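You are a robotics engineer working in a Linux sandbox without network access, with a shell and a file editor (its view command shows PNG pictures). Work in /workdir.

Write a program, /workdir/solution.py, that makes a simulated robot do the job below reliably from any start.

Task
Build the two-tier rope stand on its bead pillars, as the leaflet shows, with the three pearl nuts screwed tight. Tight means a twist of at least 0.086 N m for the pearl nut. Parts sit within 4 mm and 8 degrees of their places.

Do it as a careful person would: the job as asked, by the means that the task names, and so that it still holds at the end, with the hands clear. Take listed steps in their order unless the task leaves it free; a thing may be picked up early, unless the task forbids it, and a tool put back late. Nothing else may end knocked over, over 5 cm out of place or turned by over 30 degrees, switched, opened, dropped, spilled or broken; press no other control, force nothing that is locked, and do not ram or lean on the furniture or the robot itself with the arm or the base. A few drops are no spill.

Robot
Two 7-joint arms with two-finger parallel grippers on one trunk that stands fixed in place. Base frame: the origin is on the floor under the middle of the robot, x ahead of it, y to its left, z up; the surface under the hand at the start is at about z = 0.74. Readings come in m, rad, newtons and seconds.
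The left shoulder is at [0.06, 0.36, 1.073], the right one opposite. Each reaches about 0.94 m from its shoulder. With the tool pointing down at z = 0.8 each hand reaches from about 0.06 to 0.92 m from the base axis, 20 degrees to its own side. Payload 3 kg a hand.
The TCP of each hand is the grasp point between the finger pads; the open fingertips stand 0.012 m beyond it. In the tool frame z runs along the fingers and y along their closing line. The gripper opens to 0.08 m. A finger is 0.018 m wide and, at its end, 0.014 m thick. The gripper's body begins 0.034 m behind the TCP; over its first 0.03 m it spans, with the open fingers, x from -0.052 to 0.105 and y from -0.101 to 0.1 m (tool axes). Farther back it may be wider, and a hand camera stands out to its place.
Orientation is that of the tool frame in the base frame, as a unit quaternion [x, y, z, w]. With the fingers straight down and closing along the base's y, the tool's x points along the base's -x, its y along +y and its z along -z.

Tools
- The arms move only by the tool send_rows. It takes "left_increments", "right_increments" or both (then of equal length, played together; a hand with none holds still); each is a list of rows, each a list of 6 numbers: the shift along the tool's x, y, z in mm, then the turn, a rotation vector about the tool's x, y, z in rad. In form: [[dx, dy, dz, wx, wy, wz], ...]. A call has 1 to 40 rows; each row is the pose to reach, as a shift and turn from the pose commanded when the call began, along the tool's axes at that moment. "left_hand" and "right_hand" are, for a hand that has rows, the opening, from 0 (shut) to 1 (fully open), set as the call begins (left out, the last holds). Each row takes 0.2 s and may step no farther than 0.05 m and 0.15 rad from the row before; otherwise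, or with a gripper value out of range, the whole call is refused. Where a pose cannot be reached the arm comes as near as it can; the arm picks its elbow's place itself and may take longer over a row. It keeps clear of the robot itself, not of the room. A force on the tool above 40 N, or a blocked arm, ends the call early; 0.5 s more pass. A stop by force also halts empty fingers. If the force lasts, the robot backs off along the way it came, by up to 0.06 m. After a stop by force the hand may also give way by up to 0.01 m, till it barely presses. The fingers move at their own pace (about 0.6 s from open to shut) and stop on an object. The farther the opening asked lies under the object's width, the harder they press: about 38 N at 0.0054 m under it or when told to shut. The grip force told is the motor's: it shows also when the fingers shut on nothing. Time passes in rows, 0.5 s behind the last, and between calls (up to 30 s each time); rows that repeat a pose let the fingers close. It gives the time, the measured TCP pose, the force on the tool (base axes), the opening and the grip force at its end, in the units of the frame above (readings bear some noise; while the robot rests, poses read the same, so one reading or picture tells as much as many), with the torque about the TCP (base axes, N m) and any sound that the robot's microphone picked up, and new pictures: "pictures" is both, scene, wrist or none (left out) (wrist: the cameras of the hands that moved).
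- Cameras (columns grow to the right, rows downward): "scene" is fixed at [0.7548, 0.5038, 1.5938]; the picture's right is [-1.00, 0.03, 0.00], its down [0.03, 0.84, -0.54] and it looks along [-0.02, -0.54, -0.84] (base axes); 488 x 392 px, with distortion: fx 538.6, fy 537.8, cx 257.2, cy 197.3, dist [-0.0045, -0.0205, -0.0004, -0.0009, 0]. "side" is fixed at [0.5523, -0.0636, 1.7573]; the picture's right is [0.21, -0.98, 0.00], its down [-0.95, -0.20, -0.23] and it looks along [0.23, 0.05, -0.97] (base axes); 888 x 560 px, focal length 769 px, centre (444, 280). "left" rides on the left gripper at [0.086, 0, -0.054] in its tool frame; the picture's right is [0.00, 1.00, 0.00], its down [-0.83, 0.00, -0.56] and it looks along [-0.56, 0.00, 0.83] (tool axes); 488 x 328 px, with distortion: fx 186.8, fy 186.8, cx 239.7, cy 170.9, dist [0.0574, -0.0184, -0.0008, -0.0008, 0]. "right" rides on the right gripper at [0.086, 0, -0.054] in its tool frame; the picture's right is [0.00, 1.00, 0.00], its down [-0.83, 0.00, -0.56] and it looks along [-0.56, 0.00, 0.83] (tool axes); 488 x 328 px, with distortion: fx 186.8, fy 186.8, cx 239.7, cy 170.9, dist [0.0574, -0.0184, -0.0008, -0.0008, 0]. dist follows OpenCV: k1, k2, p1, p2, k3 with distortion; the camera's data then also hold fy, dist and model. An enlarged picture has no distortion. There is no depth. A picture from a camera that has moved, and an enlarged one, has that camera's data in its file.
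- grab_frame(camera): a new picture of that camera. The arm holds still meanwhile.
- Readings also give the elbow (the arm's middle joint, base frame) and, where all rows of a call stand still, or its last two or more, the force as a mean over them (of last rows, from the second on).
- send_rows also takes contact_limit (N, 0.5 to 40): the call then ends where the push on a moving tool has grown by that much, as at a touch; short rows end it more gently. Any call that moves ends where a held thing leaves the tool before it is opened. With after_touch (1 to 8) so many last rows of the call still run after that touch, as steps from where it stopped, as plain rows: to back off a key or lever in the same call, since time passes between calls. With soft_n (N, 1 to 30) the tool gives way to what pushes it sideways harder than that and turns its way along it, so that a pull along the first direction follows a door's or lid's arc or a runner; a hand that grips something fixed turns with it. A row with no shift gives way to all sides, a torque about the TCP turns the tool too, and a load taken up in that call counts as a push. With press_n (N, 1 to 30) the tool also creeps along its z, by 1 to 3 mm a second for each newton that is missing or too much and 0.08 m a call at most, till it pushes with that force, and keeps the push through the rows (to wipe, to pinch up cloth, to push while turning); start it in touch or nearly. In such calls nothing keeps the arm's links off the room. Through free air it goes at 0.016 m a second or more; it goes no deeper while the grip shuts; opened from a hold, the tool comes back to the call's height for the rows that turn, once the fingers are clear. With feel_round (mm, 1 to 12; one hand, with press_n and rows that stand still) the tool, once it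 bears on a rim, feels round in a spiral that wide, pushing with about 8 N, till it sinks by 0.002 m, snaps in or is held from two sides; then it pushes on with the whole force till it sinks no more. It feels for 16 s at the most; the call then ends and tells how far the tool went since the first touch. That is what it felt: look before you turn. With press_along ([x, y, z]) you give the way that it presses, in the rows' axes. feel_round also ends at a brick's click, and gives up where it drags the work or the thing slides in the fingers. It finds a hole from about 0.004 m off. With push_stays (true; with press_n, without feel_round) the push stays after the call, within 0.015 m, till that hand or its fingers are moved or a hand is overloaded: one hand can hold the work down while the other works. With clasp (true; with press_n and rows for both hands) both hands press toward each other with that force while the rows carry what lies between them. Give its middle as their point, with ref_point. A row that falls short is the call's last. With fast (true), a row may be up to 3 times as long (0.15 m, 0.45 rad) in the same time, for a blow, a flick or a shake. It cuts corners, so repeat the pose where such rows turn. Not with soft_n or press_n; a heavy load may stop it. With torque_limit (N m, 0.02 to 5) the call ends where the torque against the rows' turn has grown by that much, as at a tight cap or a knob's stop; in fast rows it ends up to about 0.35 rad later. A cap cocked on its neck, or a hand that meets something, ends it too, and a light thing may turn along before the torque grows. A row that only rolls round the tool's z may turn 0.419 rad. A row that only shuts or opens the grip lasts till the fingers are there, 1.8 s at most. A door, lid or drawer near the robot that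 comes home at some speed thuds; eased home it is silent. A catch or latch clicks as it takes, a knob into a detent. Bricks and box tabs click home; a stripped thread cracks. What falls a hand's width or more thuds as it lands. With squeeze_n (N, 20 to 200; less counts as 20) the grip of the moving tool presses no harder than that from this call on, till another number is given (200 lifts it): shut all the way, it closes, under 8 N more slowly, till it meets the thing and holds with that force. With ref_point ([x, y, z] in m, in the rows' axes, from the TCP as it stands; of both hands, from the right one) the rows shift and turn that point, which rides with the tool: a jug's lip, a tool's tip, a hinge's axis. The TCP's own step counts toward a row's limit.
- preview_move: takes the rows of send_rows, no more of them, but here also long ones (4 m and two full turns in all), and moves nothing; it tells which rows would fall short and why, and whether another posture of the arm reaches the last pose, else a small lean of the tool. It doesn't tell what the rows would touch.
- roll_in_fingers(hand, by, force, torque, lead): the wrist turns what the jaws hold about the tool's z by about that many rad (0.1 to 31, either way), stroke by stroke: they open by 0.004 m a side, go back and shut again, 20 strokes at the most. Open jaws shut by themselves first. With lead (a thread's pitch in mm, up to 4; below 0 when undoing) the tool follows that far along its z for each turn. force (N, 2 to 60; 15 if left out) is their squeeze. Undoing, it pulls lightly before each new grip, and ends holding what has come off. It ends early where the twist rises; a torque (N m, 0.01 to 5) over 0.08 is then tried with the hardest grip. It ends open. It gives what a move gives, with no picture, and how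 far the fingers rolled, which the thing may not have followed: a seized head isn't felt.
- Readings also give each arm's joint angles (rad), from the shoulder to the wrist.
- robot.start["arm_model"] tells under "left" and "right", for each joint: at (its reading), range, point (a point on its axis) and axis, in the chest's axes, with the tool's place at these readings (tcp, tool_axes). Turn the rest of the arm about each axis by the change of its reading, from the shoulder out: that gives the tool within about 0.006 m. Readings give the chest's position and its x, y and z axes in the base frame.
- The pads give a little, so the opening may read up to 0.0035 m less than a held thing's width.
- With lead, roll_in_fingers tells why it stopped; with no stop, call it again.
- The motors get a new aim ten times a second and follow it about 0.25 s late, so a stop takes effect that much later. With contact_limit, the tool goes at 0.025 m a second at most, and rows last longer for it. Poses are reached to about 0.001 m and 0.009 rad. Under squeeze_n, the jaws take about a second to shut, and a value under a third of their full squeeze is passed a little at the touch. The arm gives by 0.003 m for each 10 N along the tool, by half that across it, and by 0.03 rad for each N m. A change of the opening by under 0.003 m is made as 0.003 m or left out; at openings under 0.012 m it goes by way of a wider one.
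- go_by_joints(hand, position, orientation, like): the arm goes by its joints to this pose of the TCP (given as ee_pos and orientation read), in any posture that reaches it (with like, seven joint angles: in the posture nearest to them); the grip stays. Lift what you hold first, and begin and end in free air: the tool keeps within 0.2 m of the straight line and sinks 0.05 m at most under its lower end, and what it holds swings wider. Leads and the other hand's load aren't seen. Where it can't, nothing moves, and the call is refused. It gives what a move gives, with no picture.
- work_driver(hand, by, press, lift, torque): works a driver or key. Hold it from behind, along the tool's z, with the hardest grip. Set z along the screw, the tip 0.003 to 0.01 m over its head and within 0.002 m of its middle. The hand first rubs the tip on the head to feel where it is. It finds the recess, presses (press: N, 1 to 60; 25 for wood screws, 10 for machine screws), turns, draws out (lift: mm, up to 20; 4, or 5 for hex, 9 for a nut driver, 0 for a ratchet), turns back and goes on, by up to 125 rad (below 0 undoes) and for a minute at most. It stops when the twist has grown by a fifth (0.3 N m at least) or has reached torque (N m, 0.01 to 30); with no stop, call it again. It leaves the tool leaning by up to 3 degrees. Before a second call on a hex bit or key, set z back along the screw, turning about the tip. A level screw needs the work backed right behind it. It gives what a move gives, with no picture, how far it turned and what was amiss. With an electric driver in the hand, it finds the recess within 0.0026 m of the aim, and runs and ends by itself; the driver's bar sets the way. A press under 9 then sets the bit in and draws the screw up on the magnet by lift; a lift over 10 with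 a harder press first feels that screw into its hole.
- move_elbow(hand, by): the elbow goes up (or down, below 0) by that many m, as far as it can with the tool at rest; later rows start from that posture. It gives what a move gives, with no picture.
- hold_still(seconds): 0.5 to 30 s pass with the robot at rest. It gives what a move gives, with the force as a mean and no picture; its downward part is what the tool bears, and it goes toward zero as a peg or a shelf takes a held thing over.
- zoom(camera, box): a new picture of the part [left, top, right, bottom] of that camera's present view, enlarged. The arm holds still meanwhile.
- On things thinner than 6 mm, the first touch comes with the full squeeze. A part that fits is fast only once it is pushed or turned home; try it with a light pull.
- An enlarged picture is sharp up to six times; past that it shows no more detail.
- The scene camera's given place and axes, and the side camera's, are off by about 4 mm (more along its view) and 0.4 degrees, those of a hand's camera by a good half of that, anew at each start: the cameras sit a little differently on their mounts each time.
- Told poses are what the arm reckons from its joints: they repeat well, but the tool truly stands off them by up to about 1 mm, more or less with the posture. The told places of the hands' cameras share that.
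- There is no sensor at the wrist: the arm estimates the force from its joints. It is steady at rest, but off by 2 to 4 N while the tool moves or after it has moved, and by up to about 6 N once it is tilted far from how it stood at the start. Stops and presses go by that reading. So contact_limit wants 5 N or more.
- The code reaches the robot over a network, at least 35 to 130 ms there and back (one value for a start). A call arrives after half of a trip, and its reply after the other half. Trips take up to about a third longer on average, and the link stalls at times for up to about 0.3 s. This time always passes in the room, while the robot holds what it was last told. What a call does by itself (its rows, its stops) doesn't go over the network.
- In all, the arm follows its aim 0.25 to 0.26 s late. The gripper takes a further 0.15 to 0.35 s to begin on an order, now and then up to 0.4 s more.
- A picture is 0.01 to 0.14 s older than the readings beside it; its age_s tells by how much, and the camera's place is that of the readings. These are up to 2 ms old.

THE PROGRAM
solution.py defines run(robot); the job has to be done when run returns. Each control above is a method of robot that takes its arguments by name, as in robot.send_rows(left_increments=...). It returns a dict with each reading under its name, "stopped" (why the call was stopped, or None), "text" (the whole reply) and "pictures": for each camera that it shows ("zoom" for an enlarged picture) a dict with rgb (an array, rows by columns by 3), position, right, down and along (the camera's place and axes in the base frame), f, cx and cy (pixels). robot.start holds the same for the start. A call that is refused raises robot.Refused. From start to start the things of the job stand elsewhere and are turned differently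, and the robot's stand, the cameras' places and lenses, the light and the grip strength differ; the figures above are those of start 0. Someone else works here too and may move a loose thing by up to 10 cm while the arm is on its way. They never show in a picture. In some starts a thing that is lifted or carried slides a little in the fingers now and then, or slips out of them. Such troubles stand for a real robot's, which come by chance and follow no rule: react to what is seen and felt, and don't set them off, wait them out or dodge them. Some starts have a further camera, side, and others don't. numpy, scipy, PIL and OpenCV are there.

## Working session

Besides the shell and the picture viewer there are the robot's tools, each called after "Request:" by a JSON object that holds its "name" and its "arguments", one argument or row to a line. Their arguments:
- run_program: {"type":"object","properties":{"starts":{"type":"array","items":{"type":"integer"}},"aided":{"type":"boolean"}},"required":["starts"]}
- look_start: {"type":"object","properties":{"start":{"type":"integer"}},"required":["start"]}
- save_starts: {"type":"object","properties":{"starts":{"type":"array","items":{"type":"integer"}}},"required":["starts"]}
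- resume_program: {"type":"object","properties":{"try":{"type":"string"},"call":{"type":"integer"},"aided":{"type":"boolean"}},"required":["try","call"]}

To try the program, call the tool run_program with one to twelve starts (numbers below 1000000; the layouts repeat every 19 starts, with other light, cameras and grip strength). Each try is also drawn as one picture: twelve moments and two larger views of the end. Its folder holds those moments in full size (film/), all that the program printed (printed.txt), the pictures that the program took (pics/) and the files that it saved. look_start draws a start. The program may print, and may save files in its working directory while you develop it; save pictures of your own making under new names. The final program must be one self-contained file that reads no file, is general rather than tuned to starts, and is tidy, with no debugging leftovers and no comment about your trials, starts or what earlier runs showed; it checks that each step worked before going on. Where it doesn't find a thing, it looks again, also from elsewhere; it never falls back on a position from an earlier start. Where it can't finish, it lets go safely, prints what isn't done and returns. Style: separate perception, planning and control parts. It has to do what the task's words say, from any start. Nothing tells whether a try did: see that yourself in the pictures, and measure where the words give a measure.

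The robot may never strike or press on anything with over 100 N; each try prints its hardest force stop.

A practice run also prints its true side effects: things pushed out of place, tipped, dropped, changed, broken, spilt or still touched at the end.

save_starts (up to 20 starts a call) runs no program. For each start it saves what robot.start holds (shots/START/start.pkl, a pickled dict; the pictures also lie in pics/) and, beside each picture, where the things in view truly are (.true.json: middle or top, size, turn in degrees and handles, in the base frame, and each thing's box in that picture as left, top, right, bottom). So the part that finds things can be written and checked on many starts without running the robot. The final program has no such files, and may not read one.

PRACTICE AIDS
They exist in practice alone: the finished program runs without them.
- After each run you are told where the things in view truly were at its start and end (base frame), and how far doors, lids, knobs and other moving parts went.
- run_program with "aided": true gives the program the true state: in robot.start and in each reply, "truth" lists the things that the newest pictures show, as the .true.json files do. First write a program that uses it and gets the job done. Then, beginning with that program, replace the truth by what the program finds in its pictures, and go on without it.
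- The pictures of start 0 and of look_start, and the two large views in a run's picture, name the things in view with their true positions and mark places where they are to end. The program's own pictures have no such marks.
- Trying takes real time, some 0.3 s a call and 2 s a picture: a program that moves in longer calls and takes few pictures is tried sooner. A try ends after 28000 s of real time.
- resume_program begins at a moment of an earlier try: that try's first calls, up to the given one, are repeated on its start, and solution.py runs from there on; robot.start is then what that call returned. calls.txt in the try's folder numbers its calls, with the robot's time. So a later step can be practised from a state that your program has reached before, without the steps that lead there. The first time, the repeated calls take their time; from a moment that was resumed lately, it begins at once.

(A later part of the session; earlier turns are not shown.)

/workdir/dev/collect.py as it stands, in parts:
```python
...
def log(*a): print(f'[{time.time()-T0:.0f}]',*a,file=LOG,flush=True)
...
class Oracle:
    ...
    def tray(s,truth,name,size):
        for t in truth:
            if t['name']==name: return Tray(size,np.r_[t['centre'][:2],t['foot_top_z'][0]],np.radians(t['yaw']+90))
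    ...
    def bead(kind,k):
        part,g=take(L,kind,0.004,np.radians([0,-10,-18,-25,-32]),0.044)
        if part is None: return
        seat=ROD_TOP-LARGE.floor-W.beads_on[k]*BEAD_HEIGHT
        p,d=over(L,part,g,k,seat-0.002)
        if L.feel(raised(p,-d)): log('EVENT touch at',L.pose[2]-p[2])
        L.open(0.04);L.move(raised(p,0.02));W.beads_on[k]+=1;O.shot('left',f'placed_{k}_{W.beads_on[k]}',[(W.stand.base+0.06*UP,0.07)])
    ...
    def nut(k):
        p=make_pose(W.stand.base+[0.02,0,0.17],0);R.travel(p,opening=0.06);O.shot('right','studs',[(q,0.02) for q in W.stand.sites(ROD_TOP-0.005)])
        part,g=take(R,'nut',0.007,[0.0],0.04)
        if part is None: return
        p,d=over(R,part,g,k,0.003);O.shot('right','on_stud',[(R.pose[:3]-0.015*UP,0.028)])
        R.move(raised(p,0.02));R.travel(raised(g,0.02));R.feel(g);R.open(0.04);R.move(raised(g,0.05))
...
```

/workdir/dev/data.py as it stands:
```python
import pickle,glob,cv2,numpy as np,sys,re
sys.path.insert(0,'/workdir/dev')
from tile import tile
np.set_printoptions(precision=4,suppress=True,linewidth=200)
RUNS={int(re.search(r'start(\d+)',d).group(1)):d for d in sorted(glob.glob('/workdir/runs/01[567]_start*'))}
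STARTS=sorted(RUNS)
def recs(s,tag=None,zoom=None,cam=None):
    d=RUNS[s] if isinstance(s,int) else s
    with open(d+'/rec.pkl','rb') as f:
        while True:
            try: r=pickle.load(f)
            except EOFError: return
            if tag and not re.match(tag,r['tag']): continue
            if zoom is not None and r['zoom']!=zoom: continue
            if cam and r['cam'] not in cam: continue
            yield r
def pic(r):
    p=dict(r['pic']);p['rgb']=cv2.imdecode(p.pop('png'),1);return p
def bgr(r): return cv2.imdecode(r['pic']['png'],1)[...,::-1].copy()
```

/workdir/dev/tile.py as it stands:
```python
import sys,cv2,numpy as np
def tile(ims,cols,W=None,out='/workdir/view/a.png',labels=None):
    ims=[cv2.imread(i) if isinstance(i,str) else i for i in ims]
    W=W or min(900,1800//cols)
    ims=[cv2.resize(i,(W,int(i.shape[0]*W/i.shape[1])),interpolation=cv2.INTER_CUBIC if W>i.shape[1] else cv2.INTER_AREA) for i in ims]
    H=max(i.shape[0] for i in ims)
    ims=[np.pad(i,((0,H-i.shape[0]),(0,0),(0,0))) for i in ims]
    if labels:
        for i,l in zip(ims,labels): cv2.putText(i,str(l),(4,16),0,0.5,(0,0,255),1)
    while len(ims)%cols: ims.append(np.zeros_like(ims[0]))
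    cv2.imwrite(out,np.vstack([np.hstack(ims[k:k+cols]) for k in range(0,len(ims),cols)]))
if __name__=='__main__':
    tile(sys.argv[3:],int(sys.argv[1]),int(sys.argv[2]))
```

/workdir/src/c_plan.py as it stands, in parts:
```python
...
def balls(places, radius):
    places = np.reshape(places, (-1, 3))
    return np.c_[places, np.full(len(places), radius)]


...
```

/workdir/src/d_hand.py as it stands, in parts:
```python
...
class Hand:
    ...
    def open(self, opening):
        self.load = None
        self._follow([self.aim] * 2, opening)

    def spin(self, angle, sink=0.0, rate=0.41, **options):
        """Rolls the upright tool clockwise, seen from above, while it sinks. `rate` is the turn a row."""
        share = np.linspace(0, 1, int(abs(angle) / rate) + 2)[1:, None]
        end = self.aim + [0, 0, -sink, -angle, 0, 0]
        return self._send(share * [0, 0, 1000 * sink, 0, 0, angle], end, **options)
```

View /workdir/view/a.png

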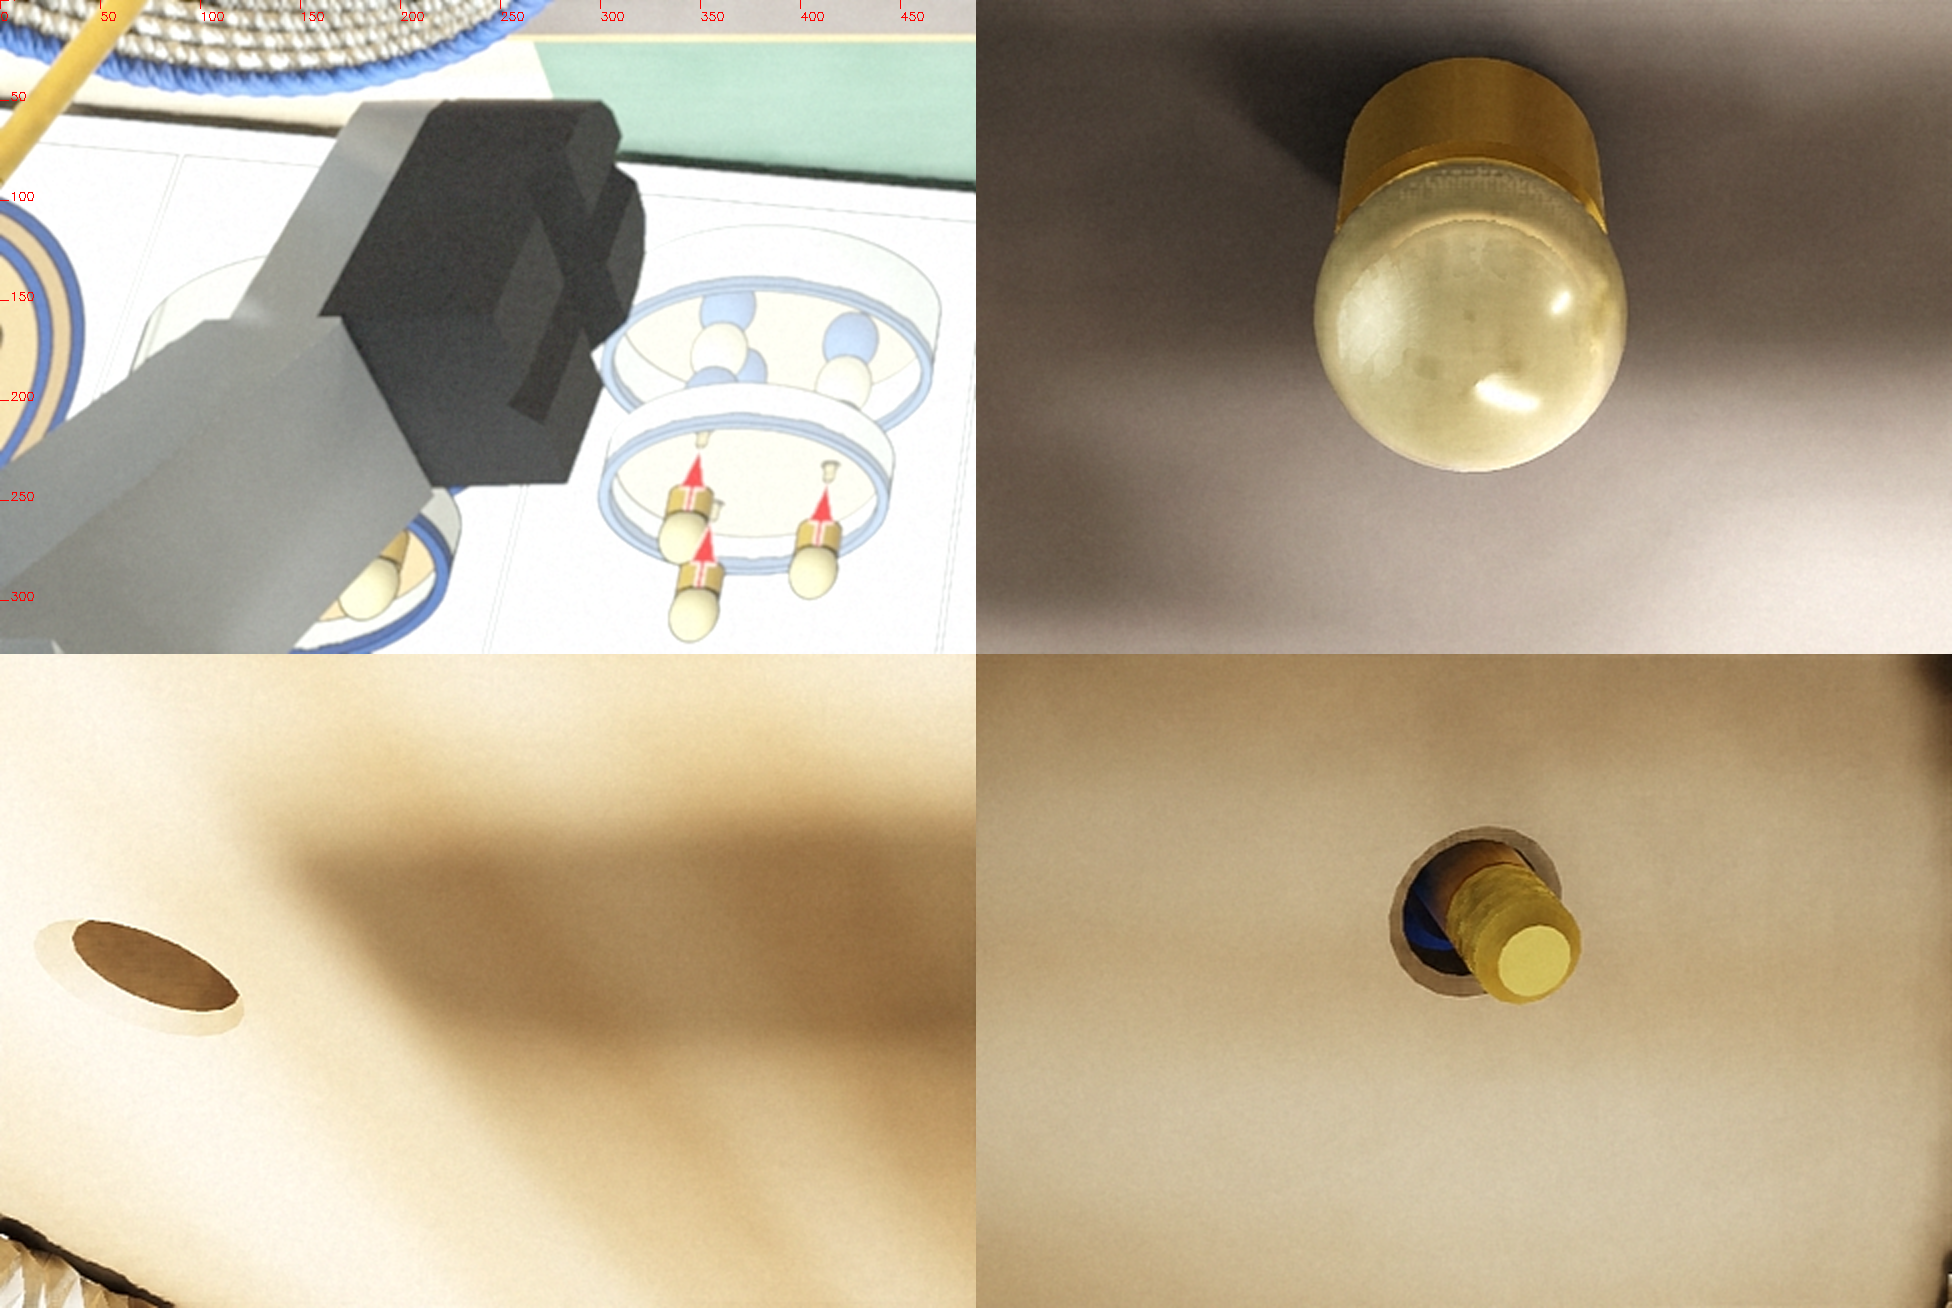

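```bash
cd /workdir && mkdir -p old && cp src/*.py old/ && cat > src/a_head.py <<'E'
"""Builds the two-tier rope stand: three pillars of beads, the small tray, three pearl nuts.

The file has four parts: what is known of the parts and the hand, perception,
planning, and control (the hands, then the steps of the job).
Lengths are in metres, angles in radians, places in the base frame.
"""
from dataclasses import dataclass, field, replace
from functools import cached_property

import cv2
import numpy as np
from scipy.spatial.transform import Rotation

# ======================================================================================
# The parts and the hand
# ======================================================================================

LAYERS = ("blue", "pearl", "blue")  # the leaflet's order of beads, from below

BEAD_RADIUS, BEAD_HEIGHT, BEAD_FACE = 0.015, 0.026, 0.010
BALL_RADIUS, BALL_HEIGHT, COLLAR_RADIUS, COLLAR_HEIGHT = 0.0125, 0.0235, 0.012, 0.016
ROD_RADIUS, ROD_TOP, ROD_CIRCLE, STUD_LENGTH = 0.003, 0.103, 0.044, 0.009
HOLE_RADIUS, CHAMFER = 0.0037, 0.0012
ROPE_RADIUS = 0.003
THREAD_PITCH, THREAD_TRAVEL = 0.001, 0.006

# Of the trays: the blue rope's centre line, and the top of the floor.
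RIM_RADIUS = {"large": 0.089, "small": 0.075}
RIM_HEIGHT = {"large": 0.034, "small": 0.020}
FLOOR = {"large": 0.010, "small": 0.006}
PILLAR_TOP = FLOOR["large"] + len(LAYERS) * BEAD_HEIGHT

# Of beads and nuts: the radius that the fingers grip, and the height of their middle when they stand.
GIRTH = {"blue": BEAD_RADIUS, "pearl": BEAD_RADIUS, "nut": BALL_RADIUS}
STANDING = {"blue": BEAD_HEIGHT / 2, "pearl": BEAD_HEIGHT / 2, "nut": BALL_HEIGHT}

TABLE_HEIGHT = 0.74
FULL_OPENING = 0.08
FINGERTIP = 0.012  # how far the fingers reach beyond the TCP
UP = np.array([0.0, 0.0, 1.0])
THIRD = 2 * np.pi / 3


def unit(v):
    return v / np.linalg.norm(v, axis=-1, keepdims=True)


def heading(angle):
    """Level unit vectors at these angles."""
    angle = np.asarray(angle, float)
    return np.stack([np.cos(angle), np.sin(angle), np.zeros_like(angle)], -1)


def circle(count):
    return heading(np.linspace(0, 2 * np.pi, count, endpoint=False))


def wrap(angle, period=2 * np.pi):
    return (angle + period / 2) % period - period / 2


def rotation(vector):
    return Rotation.from_rotvec(vector).as_matrix()


def apart(a, b):
    """The level distance between places."""
    return np.linalg.norm(np.asarray(a)[..., :2] - np.asarray(b)[..., :2], axis=-1)


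@dataclass(eq=False, frozen=True)
class Thing:
    """A rigid thing. The place is the middle of a bead or of a nut's pearl, or of a tray's underside."""
    kind: str
    place: np.ndarray
    turn: np.ndarray = field(default_factory=lambda: np.eye(3))

    @property
    def axis(self):
        return self.turn[:, 2]

    @property
    def tilt(self):
        return np.arccos(np.clip(self.axis[2], -1, 1))

    @property
    def yaw(self):
        return np.arctan2(self.turn[1, 0], self.turn[0, 0])

    def at(self, local):
        return self.place + np.asarray(local) @ self.turn.T

    def sites(self, height):
        """A tray's three rods or holes, at this height over its underside."""
        return self.at(ROD_CIRCLE * circle(3) + height * UP)

    def moved(self, shift, spin=(0.0, 0.0, 0.0)):
        return Thing(self.kind, self.place + shift, rotation(spin) @ self.turn)

    def within(self, frame):
        """The same thing in the axes of another."""
        return Thing(self.kind, (self.place - frame.place) @ frame.turn, frame.turn.T @ self.turn)

    def on(self, frame):
        """Undoes `within`."""
        return Thing(self.kind, frame.at(self.place), frame.turn @ self.turn)


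@dataclass
class World:
    """What is believed to be where."""
    board: float = TABLE_HEIGHT
    stand: Thing = None  # the large tray with its rods
    top: Thing = None  # the small tray
    loose: list = field(default_factory=list)
    beads_on: list = field(default_factory=lambda: [0, 0, 0])
    top_on: bool = False
    nuts_on: list = field(default_factory=lambda: [False, False, False])

    def bead_seat(self, rod, layer):
        return Thing(LAYERS[layer], self.stand.sites(FLOOR["large"] + (layer + 0.5) * BEAD_HEIGHT)[rod])

    def nut_seat(self, rod):
        return Thing("nut", self.stand.sites(PILLAR_TOP + FLOOR["small"] + BALL_HEIGHT)[rod])

    def top_seat(self):
        return Thing("small", self.stand.at(PILLAR_TOP * UP), self.stand.turn)

    def fitted(self):
        """The beads and nuts that are on the rods."""
        beads = [self.bead_seat(rod, layer) for rod in range(3) for layer in range(self.beads_on[rod])]
        return beads + [self.nut_seat(rod) for rod in range(3) if self.nuts_on[rod]]


def finger_boxes(opening):
    """The fingers as boxes in the tool frame, each as its low and its high corner."""
    boxes = []
    for thick, z_low, z_high in ((0.0145, -0.006, FINGERTIP), (0.021, -0.018, -0.006), (0.027, -0.034, -0.018)):
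        boxes.append([(-0.01, opening / 2, z_low), (0.01, opening / 2 + thick, z_high)])
        boxes.append([(-0.01, -opening / 2 - thick, z_low), (0.01, -opening / 2, z_high)])
    return np.array(boxes)


BODY_BOXES = np.array([
    [(-0.026, -0.104, -0.110), (0.026, 0.104, -0.034)],  # palm
    [(-0.053, -0.018, -0.100), (-0.026, 0.018, -0.048)],  # block on its back
    [(0.072, -0.015, -0.085), (0.110, 0.015, -0.046)],  # camera
    [(0.026, -0.007, -0.110), (0.072, 0.007, -0.065)],  # its stalk
    [(-0.075, -0.090, -0.250), (0.075, 0.090, -0.110)],  # wrist
])

E
cat > src/b1_view.py <<'E'

# ======================================================================================
# Perception: pictures, and fitting outlines to their edges
# ======================================================================================

def sample(image, pixels):
    """The image between its pixels; `pixels` is rows x columns x 2."""
    return cv2.remap(image, pixels.astype(np.float32), None, cv2.INTER_LINEAR, borderMode=cv2.BORDER_REPLICATE)


def gradient(image):
    return (cv2.Sobel(image, -1, 1, 0) + 1j * cv2.Sobel(image, -1, 0, 1)) / 8


def crests(strength, angle):
    """Where an edge is stronger than to either side of it."""
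    here = np.dstack(np.meshgrid(np.arange(strength.shape[1]), np.arange(strength.shape[0])))
    across = np.dstack([np.cos(angle), np.sin(angle)])
    return (strength >= sample(strength, here + across)) & (strength >= sample(strength, here - across))


class View:
    """One picture of a hand's camera, free of distortion, with the tool as it stood."""

    def __init__(self, picture, camera, tool, opening):
        self.camera, self.tool, self.opening = camera, tool, opening
        self.focal = np.array([picture["f"], picture.get("fy", picture["f"])])
        self.centre = np.array([picture["cx"], picture["cy"]])
        self.rgb = np.asarray(picture["rgb"], np.float32)
        self.size = np.array(self.rgb.shape[1::-1])
        self.usable = np.ones(self.rgb.shape[:2], np.uint8)
        if picture.get("dist") is not None:
            matrix = np.r_[np.c_[np.diag(self.focal), self.centre], [UP]]
            source = cv2.initUndistortRectifyMap(
                matrix, np.asarray(picture["dist"], float), None, matrix, tuple(self.size.tolist()), cv2.CV_32FC2)[0]
            self.rgb = sample(self.rgb, source)
            self.usable &= ((source > 0) & (source < self.size - 1)).all(2)
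        self.usable[:3] = self.usable[-3:] = self.usable[:, :3] = self.usable[:, -3:] = 0
        self.free = self.usable.copy()  # less the fingers
        for box in finger_boxes(opening):
            corners = self.project(tool.at(np.array(np.meshgrid(*box.T)).reshape(3, -1).T))
            cv2.fillConvexPoly(self.free, cv2.convexHull(corners.astype(np.int32)), 0)
        self._blurred = {}

    def project(self, points):
        local = (points - self.camera.place) @ self.camera.turn
        return self.centre + self.focal * local[..., :2] / np.maximum(local[..., 2:], 0.005)

    def look_up(self, image, pixels):
        """The nearest pixels' values; the border stands for all beyond it."""
        index = np.clip(np.rint(pixels).astype(int), 0, self.size - 1)
        return image[index[..., 1], index[..., 0]]

    def sees(self, points, blockers=()):
        """Whether points are in the picture and behind neither the fingers nor these balls."""
        seen = self.look_up(self.free, self.project(points)) > 0
        for *middle, radius in blockers:
            sight, to_ball = points - self.camera.place, middle - self.camera.place
            nearest = np.clip(sight @ to_ball / (sight ** 2).sum(-1), 0, 1)
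            seen &= np.linalg.norm(nearest[..., None] * sight - to_ball, axis=-1) > radius
        return seen

    @cached_property
    def tone(self):
        """Logarithmic colour, in which a shadow changes neither contrast nor hue."""
        return np.log(cv2.GaussianBlur(self.rgb, (0, 0), 1.0) + 12)

    @cached_property
    def blueness(self):
        return self.tone[..., 2] - self.tone[..., 0]

    @cached_property
    def edges(self):
        """Thin edges as complex numbers up to 1: of any colour (angles doubled), and around blue."""
        doubled = (gradient(self.tone) ** 2).sum(2)
        strength = np.sqrt(np.abs(doubled)).astype(np.float32)
        faint = max(2.5 * np.percentile(strength, 30), 0.012)
        any_colour = crests(strength, np.angle(doubled) / 2) * doubled / (strength ** 2 + faint ** 2)
        outward = -gradient(cv2.GaussianBlur(self.blueness, (0, 0), 0.8))
        strength = np.abs(outward).astype(np.float32)
        around_blue = crests(strength, np.angle(outward)) * outward * strength / (strength ** 2 + 0.04 ** 2)
        return np.dstack([any_colour, around_blue]).astype(np.complex64)

    def soft_edges(self, blur):
        """The edges, widened to about so many pixels."""
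        blur = 2 ** (np.round(2 * np.log2(np.clip(blur, 1, 16))) / 2)
        if blur not in self._blurred:
            soft = cv2.GaussianBlur(self.edges.view(np.float32), (0, 0), blur) * np.float32(2.4 * blur)
            soft = soft.view(np.complex64)
            self._blurred[blur] = soft / np.maximum(np.abs(soft), 1) * self.usable[..., None]
        return self._blurred[blur]


@dataclass
class Outline:
    """Points of a thing where a view should show an edge, with the edge's outward direction there."""
    view: View
    points: np.ndarray
    normals: np.ndarray  # in the picture, as complex numbers
    blue: np.ndarray  # where the inside is known to be the bluer side

    def __add__(self, other):
        return Outline(self.view, np.r_[self.points, other.points], np.r_[self.normals, other.normals],
                       np.r_[self.blue, other.blue])

    def only(self, kept):
        return Outline(self.view, self.points[kept], self.normals[kept], self.blue[kept])

    @cached_property
    def pixels(self):
        return self.view.project(self.points)

    def motion(self, pivot, freedom):
        """How the pixels move with each of the freedoms, given as rows of a shift and a spin."""
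        moves = freedom[:, None, :3] + np.cross(freedom[:, None, 3:], self.points - pivot)
        return (self.view.project(self.points + 0.01 * moves) - self.pixels) / 0.01

    def match(self, pixels, blur):
        """How well each of these pixels lies on an edge of the right direction, up to 1."""
        found = self.view.look_up(self.view.soft_edges(blur), pixels)
        return np.where(self.blue, found[..., 1] / self.normals, found[..., 0] / self.normals ** 2).real

    def offsets(self, reach):
        """How far outside each point the clearest near edge lies, in pixels, and how clear it is."""
        steps = np.arange(-reach - 2, reach + 2.1, 0.5)
        spots = self.normals[:, None, None] * (steps + 1j * np.arange(-2, 3)[:, None])
        spots = self.pixels[:, None, None] + np.stack([spots.real, spots.imag], -1)
        profile = sample(self.view.rgb, spots.reshape(len(spots), -1, 2)).reshape(*spots.shape[:3], 3).mean(1)
        slope = (profile[:, 4:] - profile[:, :-4]) / (profile.mean(1, keepdims=True) + 12)
        strength = np.linalg.norm(slope, axis=2) * ~(self.blue[:, None] & (slope[..., 2] > slope[..., 0]))
        before, here, after = strength[:, :-2], strength[:, 1:-1], strength[:, 2:]
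        steps = steps[3:-3]
        merit = here * (here >= np.maximum(before, after)) * np.exp(-(steps / reach) ** 2)
        best = np.arange(len(merit)), merit.argmax(1)
        between = 0.25 * (after - before)[best] / np.maximum((2 * here - before - after)[best], 1e-6)
        return steps[best[1]] + np.clip(between, -0.25, 0.25), merit[best] ** 2 / (merit[best] ** 2 + 0.06 ** 2)


def freedoms(shift, spin=0.0, axes=np.eye(3)):
    """How far a thing may be off along and about these axes, as rows of a shift and a spin."""
    spread = np.r_[np.broadcast_to(shift, 3), np.broadcast_to(spin, 3)]
    return (spread[:, None] * np.kron(np.eye(2), axes.T))[spread > 0]


def fit(guess, freedom, outlines_of):
    """Moves a thing within its freedoms till its outlines lie on edges. Gives it and the share that do."""
    random = np.random.default_rng(0)
    count = len(freedom)

    def state(change):
        thing = guess.moved(*np.split(change @ freedom, 2))
        outlines = [outline for outline in outlines_of(thing) if len(outline.points) >= 6]
        return thing, outlines, [outline.motion(thing.place, freedom) for outline in outlines]

    # A shrinking random search finds the right edges among all others.
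    change, spread = np.zeros(count), np.eye(count)
    for _ in range(7):
        _, outlines, motions = state(change)
        if not outlines:
            return guess, 0.0
        trials = random.multivariate_normal(np.zeros(count), spread, 700)
        merit = -0.004 * ((change + trials) ** 2).sum(1)
        for outline, motion in zip(outlines, motions):
            moves = np.tensordot(trials, motion, 1)
            merit += outline.match(outline.pixels + moves, 0.3 * moves.std()).mean(1) / len(outlines)
        best = trials[np.argsort(merit)[-14:]]
        change = change + best.mean(0)
        spread = np.atleast_2d(np.cov(best.T)) + 0.04 * spread

    # Weighted least squares then settles it between the pixels.
    for reach in (4, 3, 2, 2):
        _, outlines, motions = state(change)
        stiffness, pull = np.eye(count), -change
        for outline, motion in zip(outlines, motions):
            offset, clear = outline.offsets(reach)
            across = motion[..., 0] * outline.normals.real + motion[..., 1] * outline.normals.imag
            weight = 40 / len(offset) * clear / (1 + (2.5 * offset / reach) ** 2)
            stiffness += across * weight @ across.T
            pull += across * weight @ offset
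        change = change + np.linalg.solve(stiffness, pull)
    thing, outlines, _ = state(change)
    shares = [outline.match(outline.pixels, 1.4).mean() for outline in outlines]
    return thing, np.mean(shares) if shares else 0.0

E
cat > src/b2_shapes.py <<'E'

# ======================================================================================
# Perception: what the parts look like
# ======================================================================================

def lathe(profile):
    """Points on the round body with these (radius, height) rings."""
    return np.concatenate([radius * circle(72) + height * UP for radius, height in profile])


BEAD_SHAPE = lathe((BEAD_RADIUS - (BEAD_RADIUS - BEAD_FACE) * s ** 2, s * BEAD_HEIGHT / 2)
                   for s in np.linspace(-1, 1, 15))
BALL_SHAPE = lathe((BALL_RADIUS * np.cos(a), BALL_RADIUS * np.sin(a)) for a in np.linspace(-1.5, 1.5, 25))
COLLAR_SHAPE = lathe([(COLLAR_RADIUS, -BALL_HEIGHT), (COLLAR_RADIUS, COLLAR_HEIGHT - BALL_HEIGHT)])
TIP_RINGS = [(ROD_RADIUS - CHAMFER, 0.0), (ROD_RADIUS, -CHAMFER)]

# Edges of one fingertip in the tool frame, y counted from the pad.
PAD_EDGES = np.array([
    [(0.009, 0.001, 0.012), (0.009, 0.013, 0.012)],
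])


def contour(view, cloud, count, blue=False):
    """The outline of the convex body around these points."""
    pixels = view.project(cloud)
    loop = cv2.convexHull(pixels.astype(np.float32), returnPoints=False)[:, 0]
    loop = np.r_[loop, loop[0]]
    sides = np.diff(pixels[loop] @ [1, 1j])
    run = np.r_[0, np.cumsum(np.abs(sides))]
    marks = (np.arange(count) + 0.5) / count * run[-1]
    points = np.stack([np.interp(marks, run, cloud[loop, k]) for k in range(3)], 1)
    along = sides[np.searchsorted(run, marks) - 1]
    return Outline(view, points, -1j * along / np.abs(along), np.full(count, blue))


def line_edge(view, points, tangents, blue=False):
    along = (view.project(points + 1e-4 * tangents) - view.project(points)) @ [1, 1j] + 1e-12
    return Outline(view, points, -1j * along / np.abs(along), np.full(len(points), blue))


def outside(outline, cloud):
    """The part of an outline that is not in front of or behind the convex body around these points."""
    hull = cv2.convexHull(outline.view.project(cloud).astype(np.float32))
    return outline.only([cv2.pointPolygonTest(hull, pixel, False) < 0 for pixel in outline.pixels.tolist()])


def hole_outline(view, thing, middle, side=1):
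    """A chamfered hole in a face that looks along the thing's axis, or against it."""
    mouth = contour(view, middle + lathe([(HOLE_RADIUS + CHAMFER, 0.0)]) @ thing.turn.T, 16)
    return mouth + contour(view, middle + lathe([(HOLE_RADIUS, -side * CHAMFER)]) @ thing.turn.T, 16)


def bead_outline(view, bead):
    outline = contour(view, bead.at(BEAD_SHAPE), 72, bead.kind == "blue")
    above = (view.camera.place - bead.place) @ bead.axis
    if abs(above) > 1.6 * BEAD_HEIGHT:
        face = np.sign(above) * BEAD_HEIGHT / 2
        outline += contour(view, bead.at(lathe([(BEAD_FACE, face)])), 20)
        outline += hole_outline(view, bead, bead.at(face * UP), np.sign(above))
    return outline


def nut_outline(view, nut):
    ball, collar = nut.at(BALL_SHAPE), nut.at(COLLAR_SHAPE)
    if (view.camera.place - nut.place) @ nut.axis > 0:
        return contour(view, ball, 60) + outside(contour(view, collar, 72), ball)
    return contour(view, collar, 72) + outside(contour(view, ball, 60), collar)


def rim_outline(view, tray):
    """Both sides of the blue rope."""
    middle = tray.at(RIM_RADIUS[tray.kind] * circle(72) + RIM_HEIGHT[tray.kind] * UP)
    tangents = np.cross(tray.axis, unit(middle - middle.mean(0)))
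    aside = ROPE_RADIUS * unit(np.cross(tangents, middle - view.camera.place))
    return line_edge(view, middle + aside, tangents, True) + line_edge(view, middle - aside, -tangents, True)


def rod_outline(view, stand, rod, bare):
    """The top of a rod, over this length."""
    tip = stand.sites(ROD_TOP)[rod]
    outline = contour(view, tip + lathe(TIP_RINGS[:1]), 10)
    outline += contour(view, tip + lathe(TIP_RINGS + [(ROD_RADIUS, -STUD_LENGTH)]), 24)
    if bare > STUD_LENGTH:
        outline += contour(view, tip + lathe(TIP_RINGS + [(ROD_RADIUS, -bare)]), 12 + int(bare / 0.002))
    return outline


def holes_outline(view, tray):
    first, second, third = (hole_outline(view, tray, site) for site in tray.sites(FLOOR["small"]))
    return first + second + third


def pads_outline(view, tool):
    outlines = []
    for side in (1, -1):
        for ends in PAD_EDGES:
            ends = tool.at((ends + [0, view.opening / 2, 0]) * [1, side, 1])
            outlines.append(line_edge(view, np.linspace(*ends, 12), unit(ends[1] - ends[0])))
    return sum(outlines[1:], outlines[0])

E
cat > dev/pl.py <<'E'
# perception lab: loads the sources and the recorded pictures
import sys;sys.path.insert(0,'/workdir/dev')
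from data import *
import glob as _g
for _f in ['/workdir/src/a_head.py']+sorted(_g.glob('/workdir/src/b*.py')): exec(compile(open(_f).read(),_f,'exec'))
def cam_of(p): return Thing('camera',np.array(p['position']),Rotation.from_matrix(np.array([p['right'],p['down'],p['along']]).T).as_matrix())
def side_of(r): return r['cam'] if r['cam'] in('left','right') else None
def tool_of(r):
    s=r['cam'];return Thing('tool',np.array(r['state'][s+'_ee_pos']),Rotation.from_quat(r['state'][s+'_orientation']).as_matrix())
def mounts(R):
    M={}
    for s in('left','right'):
        ms=[cam_of(r['pic']).within(tool_of(r)) for r in R if r['cam']==s and not r['zoom']]
        M[s]=Thing('camera',np.median([m.place for m in ms],0),Rotation.from_matrix([m.turn for m in ms]).mean().as_matrix())
    return M
def mkview(r,M,shift=None):
    c=cam_of(r['pic']);m=M[r['cam']];turn=c.turn@m.turn.T;tool=Thing('tool',c.place-turn@m.place,turn)
    if shift is not None: c=c.moved(turn@shift[r['cam']])
    return View(pic(r),c,tool,r['state'][r['cam']+'_width'])
def draw(view,outlines,scale=2,gamma=0.7):
    im=(255*(view.rgb[...,::-1]/255).clip(0,1)**gamma).astype(np.uint8);im=cv2.resize(im,None,fx=scale,fy=scale,interpolation=cv2.INTER_CUBIC)
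    for o in outlines:
        m=o.match(o.pixels,1.4)
        for p,n,q in zip(o.pixels,o.normals,m):
            c=((p+0.5)*scale-0.5);c=np.clip(c,-1e4,1e4)
            cv2.circle(im,(int(c[0]*16),int(c[1]*16)),20,(0,255,0) if q>0.4 else (0,0,255),-1,cv2.LINE_AA,4)
    return im
KIND={'pillar bead':'blue','pillar pearl':'pearl','pearl nut':'nut','large rope tray':'large','small rope tray':'small'}
def things(truth):
    out=[]
    for t in truth or []:
        k=KIND.get(t['name']);c=np.array(t['centre'])
        if not k or 5<t['tilt']<175: continue
        if k in('large','small'): c=np.r_[c[:2],t['foot_top_z'][0]];out.append(Thing(k,c,rotation(np.radians(t['yaw']+90)*UP)))
        else: out.append(Thing(k,c+(0.0055*UP if k=='nut' else 0)))
    return out
E
python3 - <<'E'
exec(open('dev/pl.py').read())
for s in (0,20,9,4):
    R=list(recs(s,'survey|calib'));M=mounts(R);print(s,M['left'].place,M['right'].place,M['left'].turn[:,2])
R=list(recs(20,'survey|calib'));M=mounts(R)
v=mkview(R[1],M)
def ray(px,x):
    d=v.camera.turn@np.r_[(np.array(px)-v.centre)/v.focal,1];c=v.camera.within(v.tool).place;d=d@v.tool.turn
    p=c+d*(x-c[0])/d[0];p[1]=-p[1]-v.opening/2;return np.round(p*1000,1)
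for n,px,x in (('A',(185,50),.009),('A',(300,50),.009),('B',(213,56),.009),('B',(161,157),.009),('C',(178,53),.009),('C',(117,158),.009),('D',(171,159),.009),('D',(214,241),-.009),('E',(283,241),-.009),('F',(102,161),.01),('F',(0,232),.01)): print(n,ray(px,x))
E
```

```text
0 [ 0.0857 -0.0006 -0.0554] [ 0.0859 -0.0007 -0.0545] [-0.5632 -0.0017  0.8263]
20 [ 0.086   0.0002 -0.0555] [ 0.0853  0.0008 -0.0544] [-0.5625 -0.0002  0.8268]
9 [ 0.0855 -0.0006 -0.0552] [ 0.0861 -0.0005 -0.0544] [-0.5624 -0.0004  0.8268]
4 [ 0.0851 -0.0003 -0.0554] [ 0.0855 -0.0008 -0.0542] [-0.5624 -0.0017  0.8268]
A [ 9.  13.7 10.3]
A [ 9.  -0.6 10.3]
B [9.  9.8 9.4]
B [ 9.   9.5 -4.4]
C [ 9.  14.3  9.9]
C [ 9.  14.3 -4.6]
D [ 9.   8.3 -4.7]
D [-9.   9.2 -3.9]
E [-9.   0.8 -3.9]
F [10.  15.  -5.6]
F [ 10.   20.8 -13.3]
```

```bash
cd /workdir && cat > dev/cal1.py <<'E'
exec(open('dev/pl.py').read())
import time
PAD_EDGES=np.array([[(9,1,10.3),(9,13,10.3)],[(9,9.65,8.5),(9,9.65,-3.8)],[(9,14.3,8.5),(9,14.3,-3.8)],[(8,8.35,-4.65),(-8,9.15,-3.95)],[(-9,8.5,-3.9),(-9,1.5,-3.9)]])/1000
DATA={}
for s in STARTS:
    R=list(recs(s,'survey|calib'));M=mounts(R)
    for side in('left','right'):
        DATA[s,side]=[[mkview(r,M) for r in g] for g in ([r for r in R if r['cam']==side and r['zoom'] and r['tag']=='survey'],[r for r in R if r['cam']==side and r['zoom'] and r['tag']=='calib'][1:3])]
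def one(vs):
    tool=vs[0].tool
    t,q=fit(tool,freedoms(0.003,0,tool.turn),lambda t:[(lambda o:o.only(v.look_up(v.usable,o.pixels)>0))(pads_outline(v,t)) for v in vs])
    return t,q
for it in range(3):
    S=[];res=[];t0=time.time()
    for k,groups in DATA.items():
        row=[]
        for vs in groups:
            t,q=one(vs);row.append(np.r_[-t.within(vs[0].tool).place*1000,q])
            for v in vs:
                o=pads_outline(v,t);off,cl=o.offsets(4);ok=(v.look_up(v.usable,o.pixels)>0)&(cl>0.6)
                mo=o.motion(t.place,freedoms(0.001,0,t.turn));ac=mo[...,0]*o.normals.real+mo[...,1]*o.normals.imag
                idx=np.arange(len(off));sd=np.where(idx<len(off)//2,1,-1);ac[1]*=sd
                res+=[(e,u,off[i],*ac[:,i]) for i in np.where(ok)[0] for e,u in [((i//12)%5,(i%12)/11)]]
            for v in vs: v._blurred.clear()
        S.append(row)
    S=np.array(S);res=np.array(res);print('time',time.time()-t0)
    print('mean',S.mean(0),'\nstd',S.std(0),'\nrepeat',(S[:,0]-S[:,1]).std(0),np.abs(S[:,0]-S[:,1]).max(0),'minq',S[...,3].min())
    for e in range(5):
        r=res[res[:,0]==e];ax=2 if e in(0,4) else 1
        A=np.c_[(1-r[:,1])*r[:,3+ax],r[:,1]*r[:,3+ax]];d=np.linalg.lstsq(A,r[:,2],rcond=None)[0];PAD_EDGES[e,:,ax]+=d/1000
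        print(e,len(r),d,r[:,2].std())
    m=S[...,:3].mean((0,1))/1000;PAD_EDGES[...,0]-=m[0];PAD_EDGES[...,2]-=m[2]
print(np.round(PAD_EDGES*1000,2).tolist());print(np.round(S[:,0],2)[:10])
ims=[]
for k in [(9,'left'),(4,'right'),(17,'left')]:
    vs=DATA[k][0];t,q=one(vs);ims+=[draw(v,[pads_outline(v,t)],1) for v in vs]
tile(ims,3,488)
E
python3 dev/cal1.py
```

```text
time 10.774150609970093
mean [[0.5064 0.5345 1.1618 0.6535]
 [0.5538 0.5649 1.1466 0.661 ]] 
std [[1.7403 1.413  2.2771 0.0458]
 [1.7432 1.4106 2.2443 0.0389]] 
repeat [0.1733 0.1117 0.2136 0.0346] [0.3747 0.2652 0.4933 0.0952] minq 0.5569190316000642
0 1779 [0.2688 0.2641] 2.2982585712520778
1 1824 [-0.0966 -0.0648] 0.9126255728540072
2 1824 [0.0063 0.1142] 0.8614773460480836
3 1823 [ 0.0554 -0.0349] 1.2000539976802924
4 1626 [-0.3621 -0.2433] 2.8317740290471387
time 6.892502546310425
mean [[-0.0289  0.5422 -0.0182  0.7778]
 [ 0.0347  0.5675 -0.0407  0.7957]] 
std [[1.7607 1.4104 2.261  0.0857]
 [1.7497 1.408  2.2109 0.0727]] 
repeat [0.1688 0.1051 0.257  0.0832] [0.3655 0.2706 0.8005 0.233 ] minq 0.6101994725623548
0 1799 [0.0142 0.0843] 1.5084646266856423
1 1824 [ 0.0029 -0.0055] 0.4871887830695931
2 1824 [0.0012 0.0017] 0.4508505247749473
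3 1811 [0.018  0.0367] 1.2638011872592316
4 1747 [-0.1045 -0.0503] 1.3695589968082396
time 7.228389739990234
mean [[-0.0287  0.542  -0.0303  0.7724]
 [ 0.0344  0.5692 -0.0547  0.7883]] 
std [[1.7618 1.4097 2.2485 0.0847]
 [1.7504 1.4078 2.2251 0.0664]] 
repeat [0.1675 0.1073 0.215  0.0837] [0.3669 0.2694 0.6731 0.2623] minq 0.6132327887762533
0 1776 [-0.0201 -0.0052] 1.4224780259350853
1 1824 [0.0018 0.0014] 0.4804464835090643
2 1824 [0.0011 0.0013] 0.44442278849502215
3 1809 [0.0265 0.0372] 1.218697743190146
4 1759 [-0.0554 -0.0334] 1.3070425172749534
[[[8.46, 1.0, 9.48], [8.46, 13.0, 9.56]], [[8.46, 9.56, 7.42], [8.46, 9.58, -4.88]], [[8.46, 14.31, 7.42], [8.46, 14.42, -4.88]], [[7.46, 8.45, -5.73], [-8.54, 9.19, -5.03]], [[-9.54, 8.5, -5.5], [-9.54, 1.5, -5.31]]]
[[-2.68  0.59  1.29  0.84]
 [ 3.76  3.15 -3.81  0.81]
 [ 0.83  3.16  0.21  0.65]
 [-0.72 -1.12  2.89  0.85]
 [-2.43  0.57  0.23  0.81]
 [-0.39 -2.05  0.18  0.86]
 [ 2.07  2.42 -0.58  0.86]
 [ 1.57  0.86 -1.23  0.84]
 [-3.39  1.3   2.67  0.74]
 [ 0.19  0.46 -0.46  0.64]]
```

View /workdir/view/a.png

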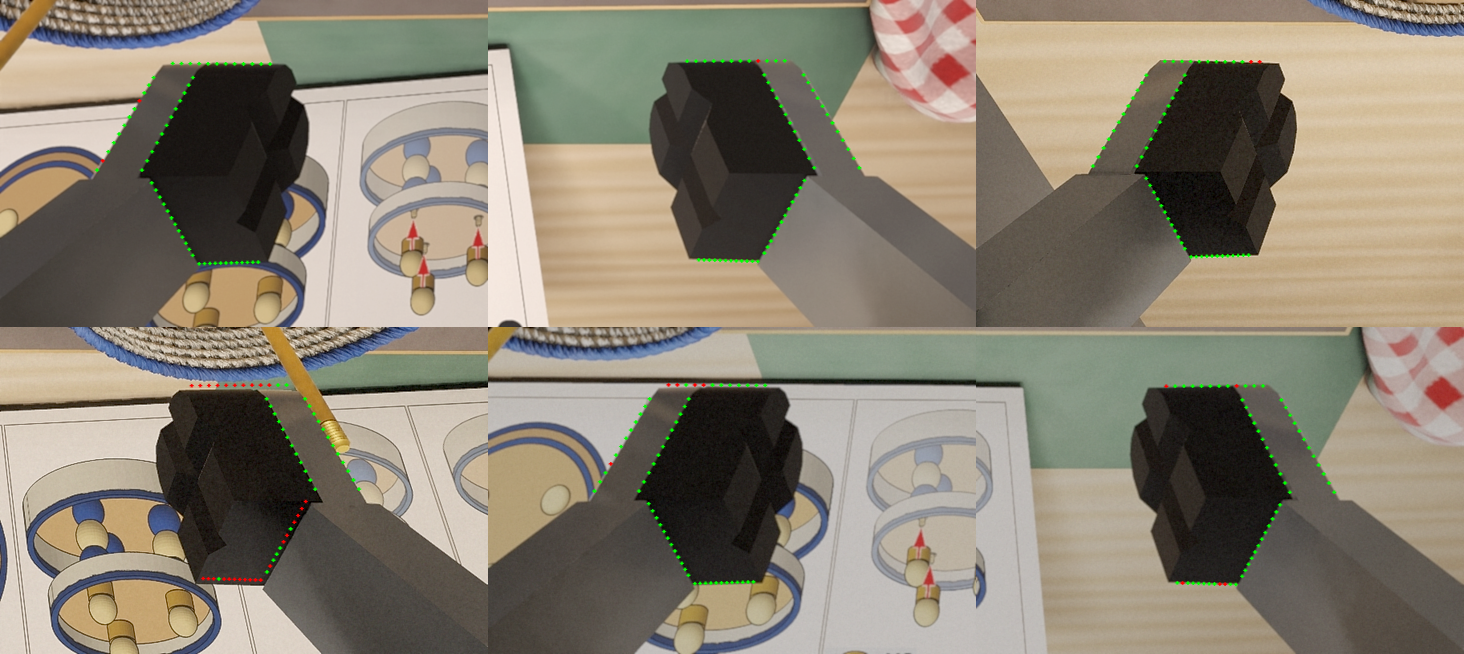

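```bash
cd /workdir && python3 - <<'E'
s=open('src/b2_shapes.py').read()
s=s.replace('''PAD_EDGES = np.array([
    [(0.009, 0.001, 0.012), (0.009, 0.013, 0.012)],
])''','''PAD_EDGES = 0.001 * np.array([
    [(8.46, 1.00, 9.52), (8.46, 13.00, 9.52)],
    [(8.46, 9.56, 7.42), (8.46, 9.58, -4.88)],
    [(8.46, 14.31, 7.42), (8.46, 14.42, -4.88)],
    [(7.46, 8.45, -5.73), (-8.54, 9.19, -5.03)],
    [(-9.54, 8.50, -5.45), (-9.54, 1.50, -5.35)],
])''')
s=s.replace("    return sum(outlines[1:], outlines[0])","    outline = sum(outlines[1:], outlines[0])\n    return outline.only(view.look_up(view.usable, outline.pixels) > 0)")
open('src/b2_shapes.py','w').write(s)
s=open('dev/pl.py').read()
s=s.replace("    if shift is not None: c=c.moved(turn@shift[r['cam']])","    if shift is not None: c=shift[r['cam']].on(tool)")
s+='''
def calib(R,M):
    T={}
    for side in('left','right'):
        vs=[mkview(r,M) for r in R if r['cam']==side and r['zoom'] and r['tag']=='survey']
        t,q=fit(vs[0].tool,freedoms(0.003,0.004,vs[0].tool.turn),lambda t:[pads_outline(v,t) for v in vs])
        T[side]=vs[0].camera.within(t)
    return T
def load(s,tag=None):
    R=list(recs(s));M=mounts(R);T=calib(R,M)
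    return [r for r in R if not tag or re.match(tag,r['tag'])],(lambda r:mkview(r,M,T))
def nearest(ths,kind,p): return min([t for t in ths if t.kind==kind],key=lambda t:np.linalg.norm(t.place-p),default=None)
def seen(o,bl=()): return o.only(o.view.sees(o.points,bl))
def stats(name,E):
    E=np.array(E);print(name,len(E),'mean',np.round(E.mean(0),2),'std',np.round(E.std(0),2),'min',np.round(E.min(0),2),'max',np.round(E.max(0),2))
'''
open('dev/pl.py','w').write(s)
E
cat > dev/cal2.py <<'E'
exec(open('dev/pl.py').read())
E={};ims=[];prof={}
for s in STARTS:
    R,V=load(s,'hover_(blue|pearl|nut)')
    for a,b in zip(R[::2],R[1::2]):
        v=V(b);kind=a['tag'][6:];ths=things(a['truth'])
        th=min([t for t in ths if t.kind==kind],key=lambda t:np.linalg.norm(v.project(t.place)-v.size/2))
        if np.linalg.norm(v.project(th.place)-v.size/2)>60: continue
        f=nut_outline if kind=='nut' else bead_outline
        t,q=fit(th,freedoms(0.002),lambda t:[seen(f(v,t))])
        E.setdefault(kind,[]).append(np.r_[(t.place-th.place)@v.tool.turn*1000,(t.place-th.place)@unit(th.place-v.camera.place)*1000,q])
        o=seen(f(v,t));off,cl=o.offsets(6);mm=off*np.linalg.norm(o.points-v.camera.place,axis=1)/v.focal[0]*1000;L=(o.points-t.place)*1000
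        prof.setdefault(kind,[]).append(np.c_[L[:,2],np.hypot(L[:,0],L[:,1]),mm,cl,o.normals.real,o.normals.imag])
        if s in(9,20,4) and len(E[kind])%3==1 and (kind!='blue' or len(E[kind])%6==1): ims.append(draw(v,[o],2)[40:620,200:780])
for k in E: stats(k,E[k])
pickle.dump(prof,open('/tmp/prof.pkl','wb'))
tile(ims,4,480)
E
python3 dev/cal2.py
```

```text
blue 115 mean [ 1.55  0.07 -2.17 -2.67  0.58] std [1.34 0.87 1.17 1.65 0.08] min [-1.66 -1.92 -4.15 -5.82  0.44] max [5.04 3.07 2.01 2.58 0.76]
pearl 57 mean [ 1.62  0.01 -2.26 -2.78  0.66] std [0.78 0.85 0.39 0.63 0.03] min [ 0.4  -1.75 -3.19 -4.79  0.58] max [ 4.35  2.97 -1.46 -1.77  0.74]
nut 53 mean [-0.24 -0.06 -0.6  -0.33  0.71] std [0.44 0.55 0.28 0.33 0.04] min [-1.6  -1.18 -1.38 -1.13  0.62] max [ 0.57  1.14 -0.26  0.44  0.79]
```

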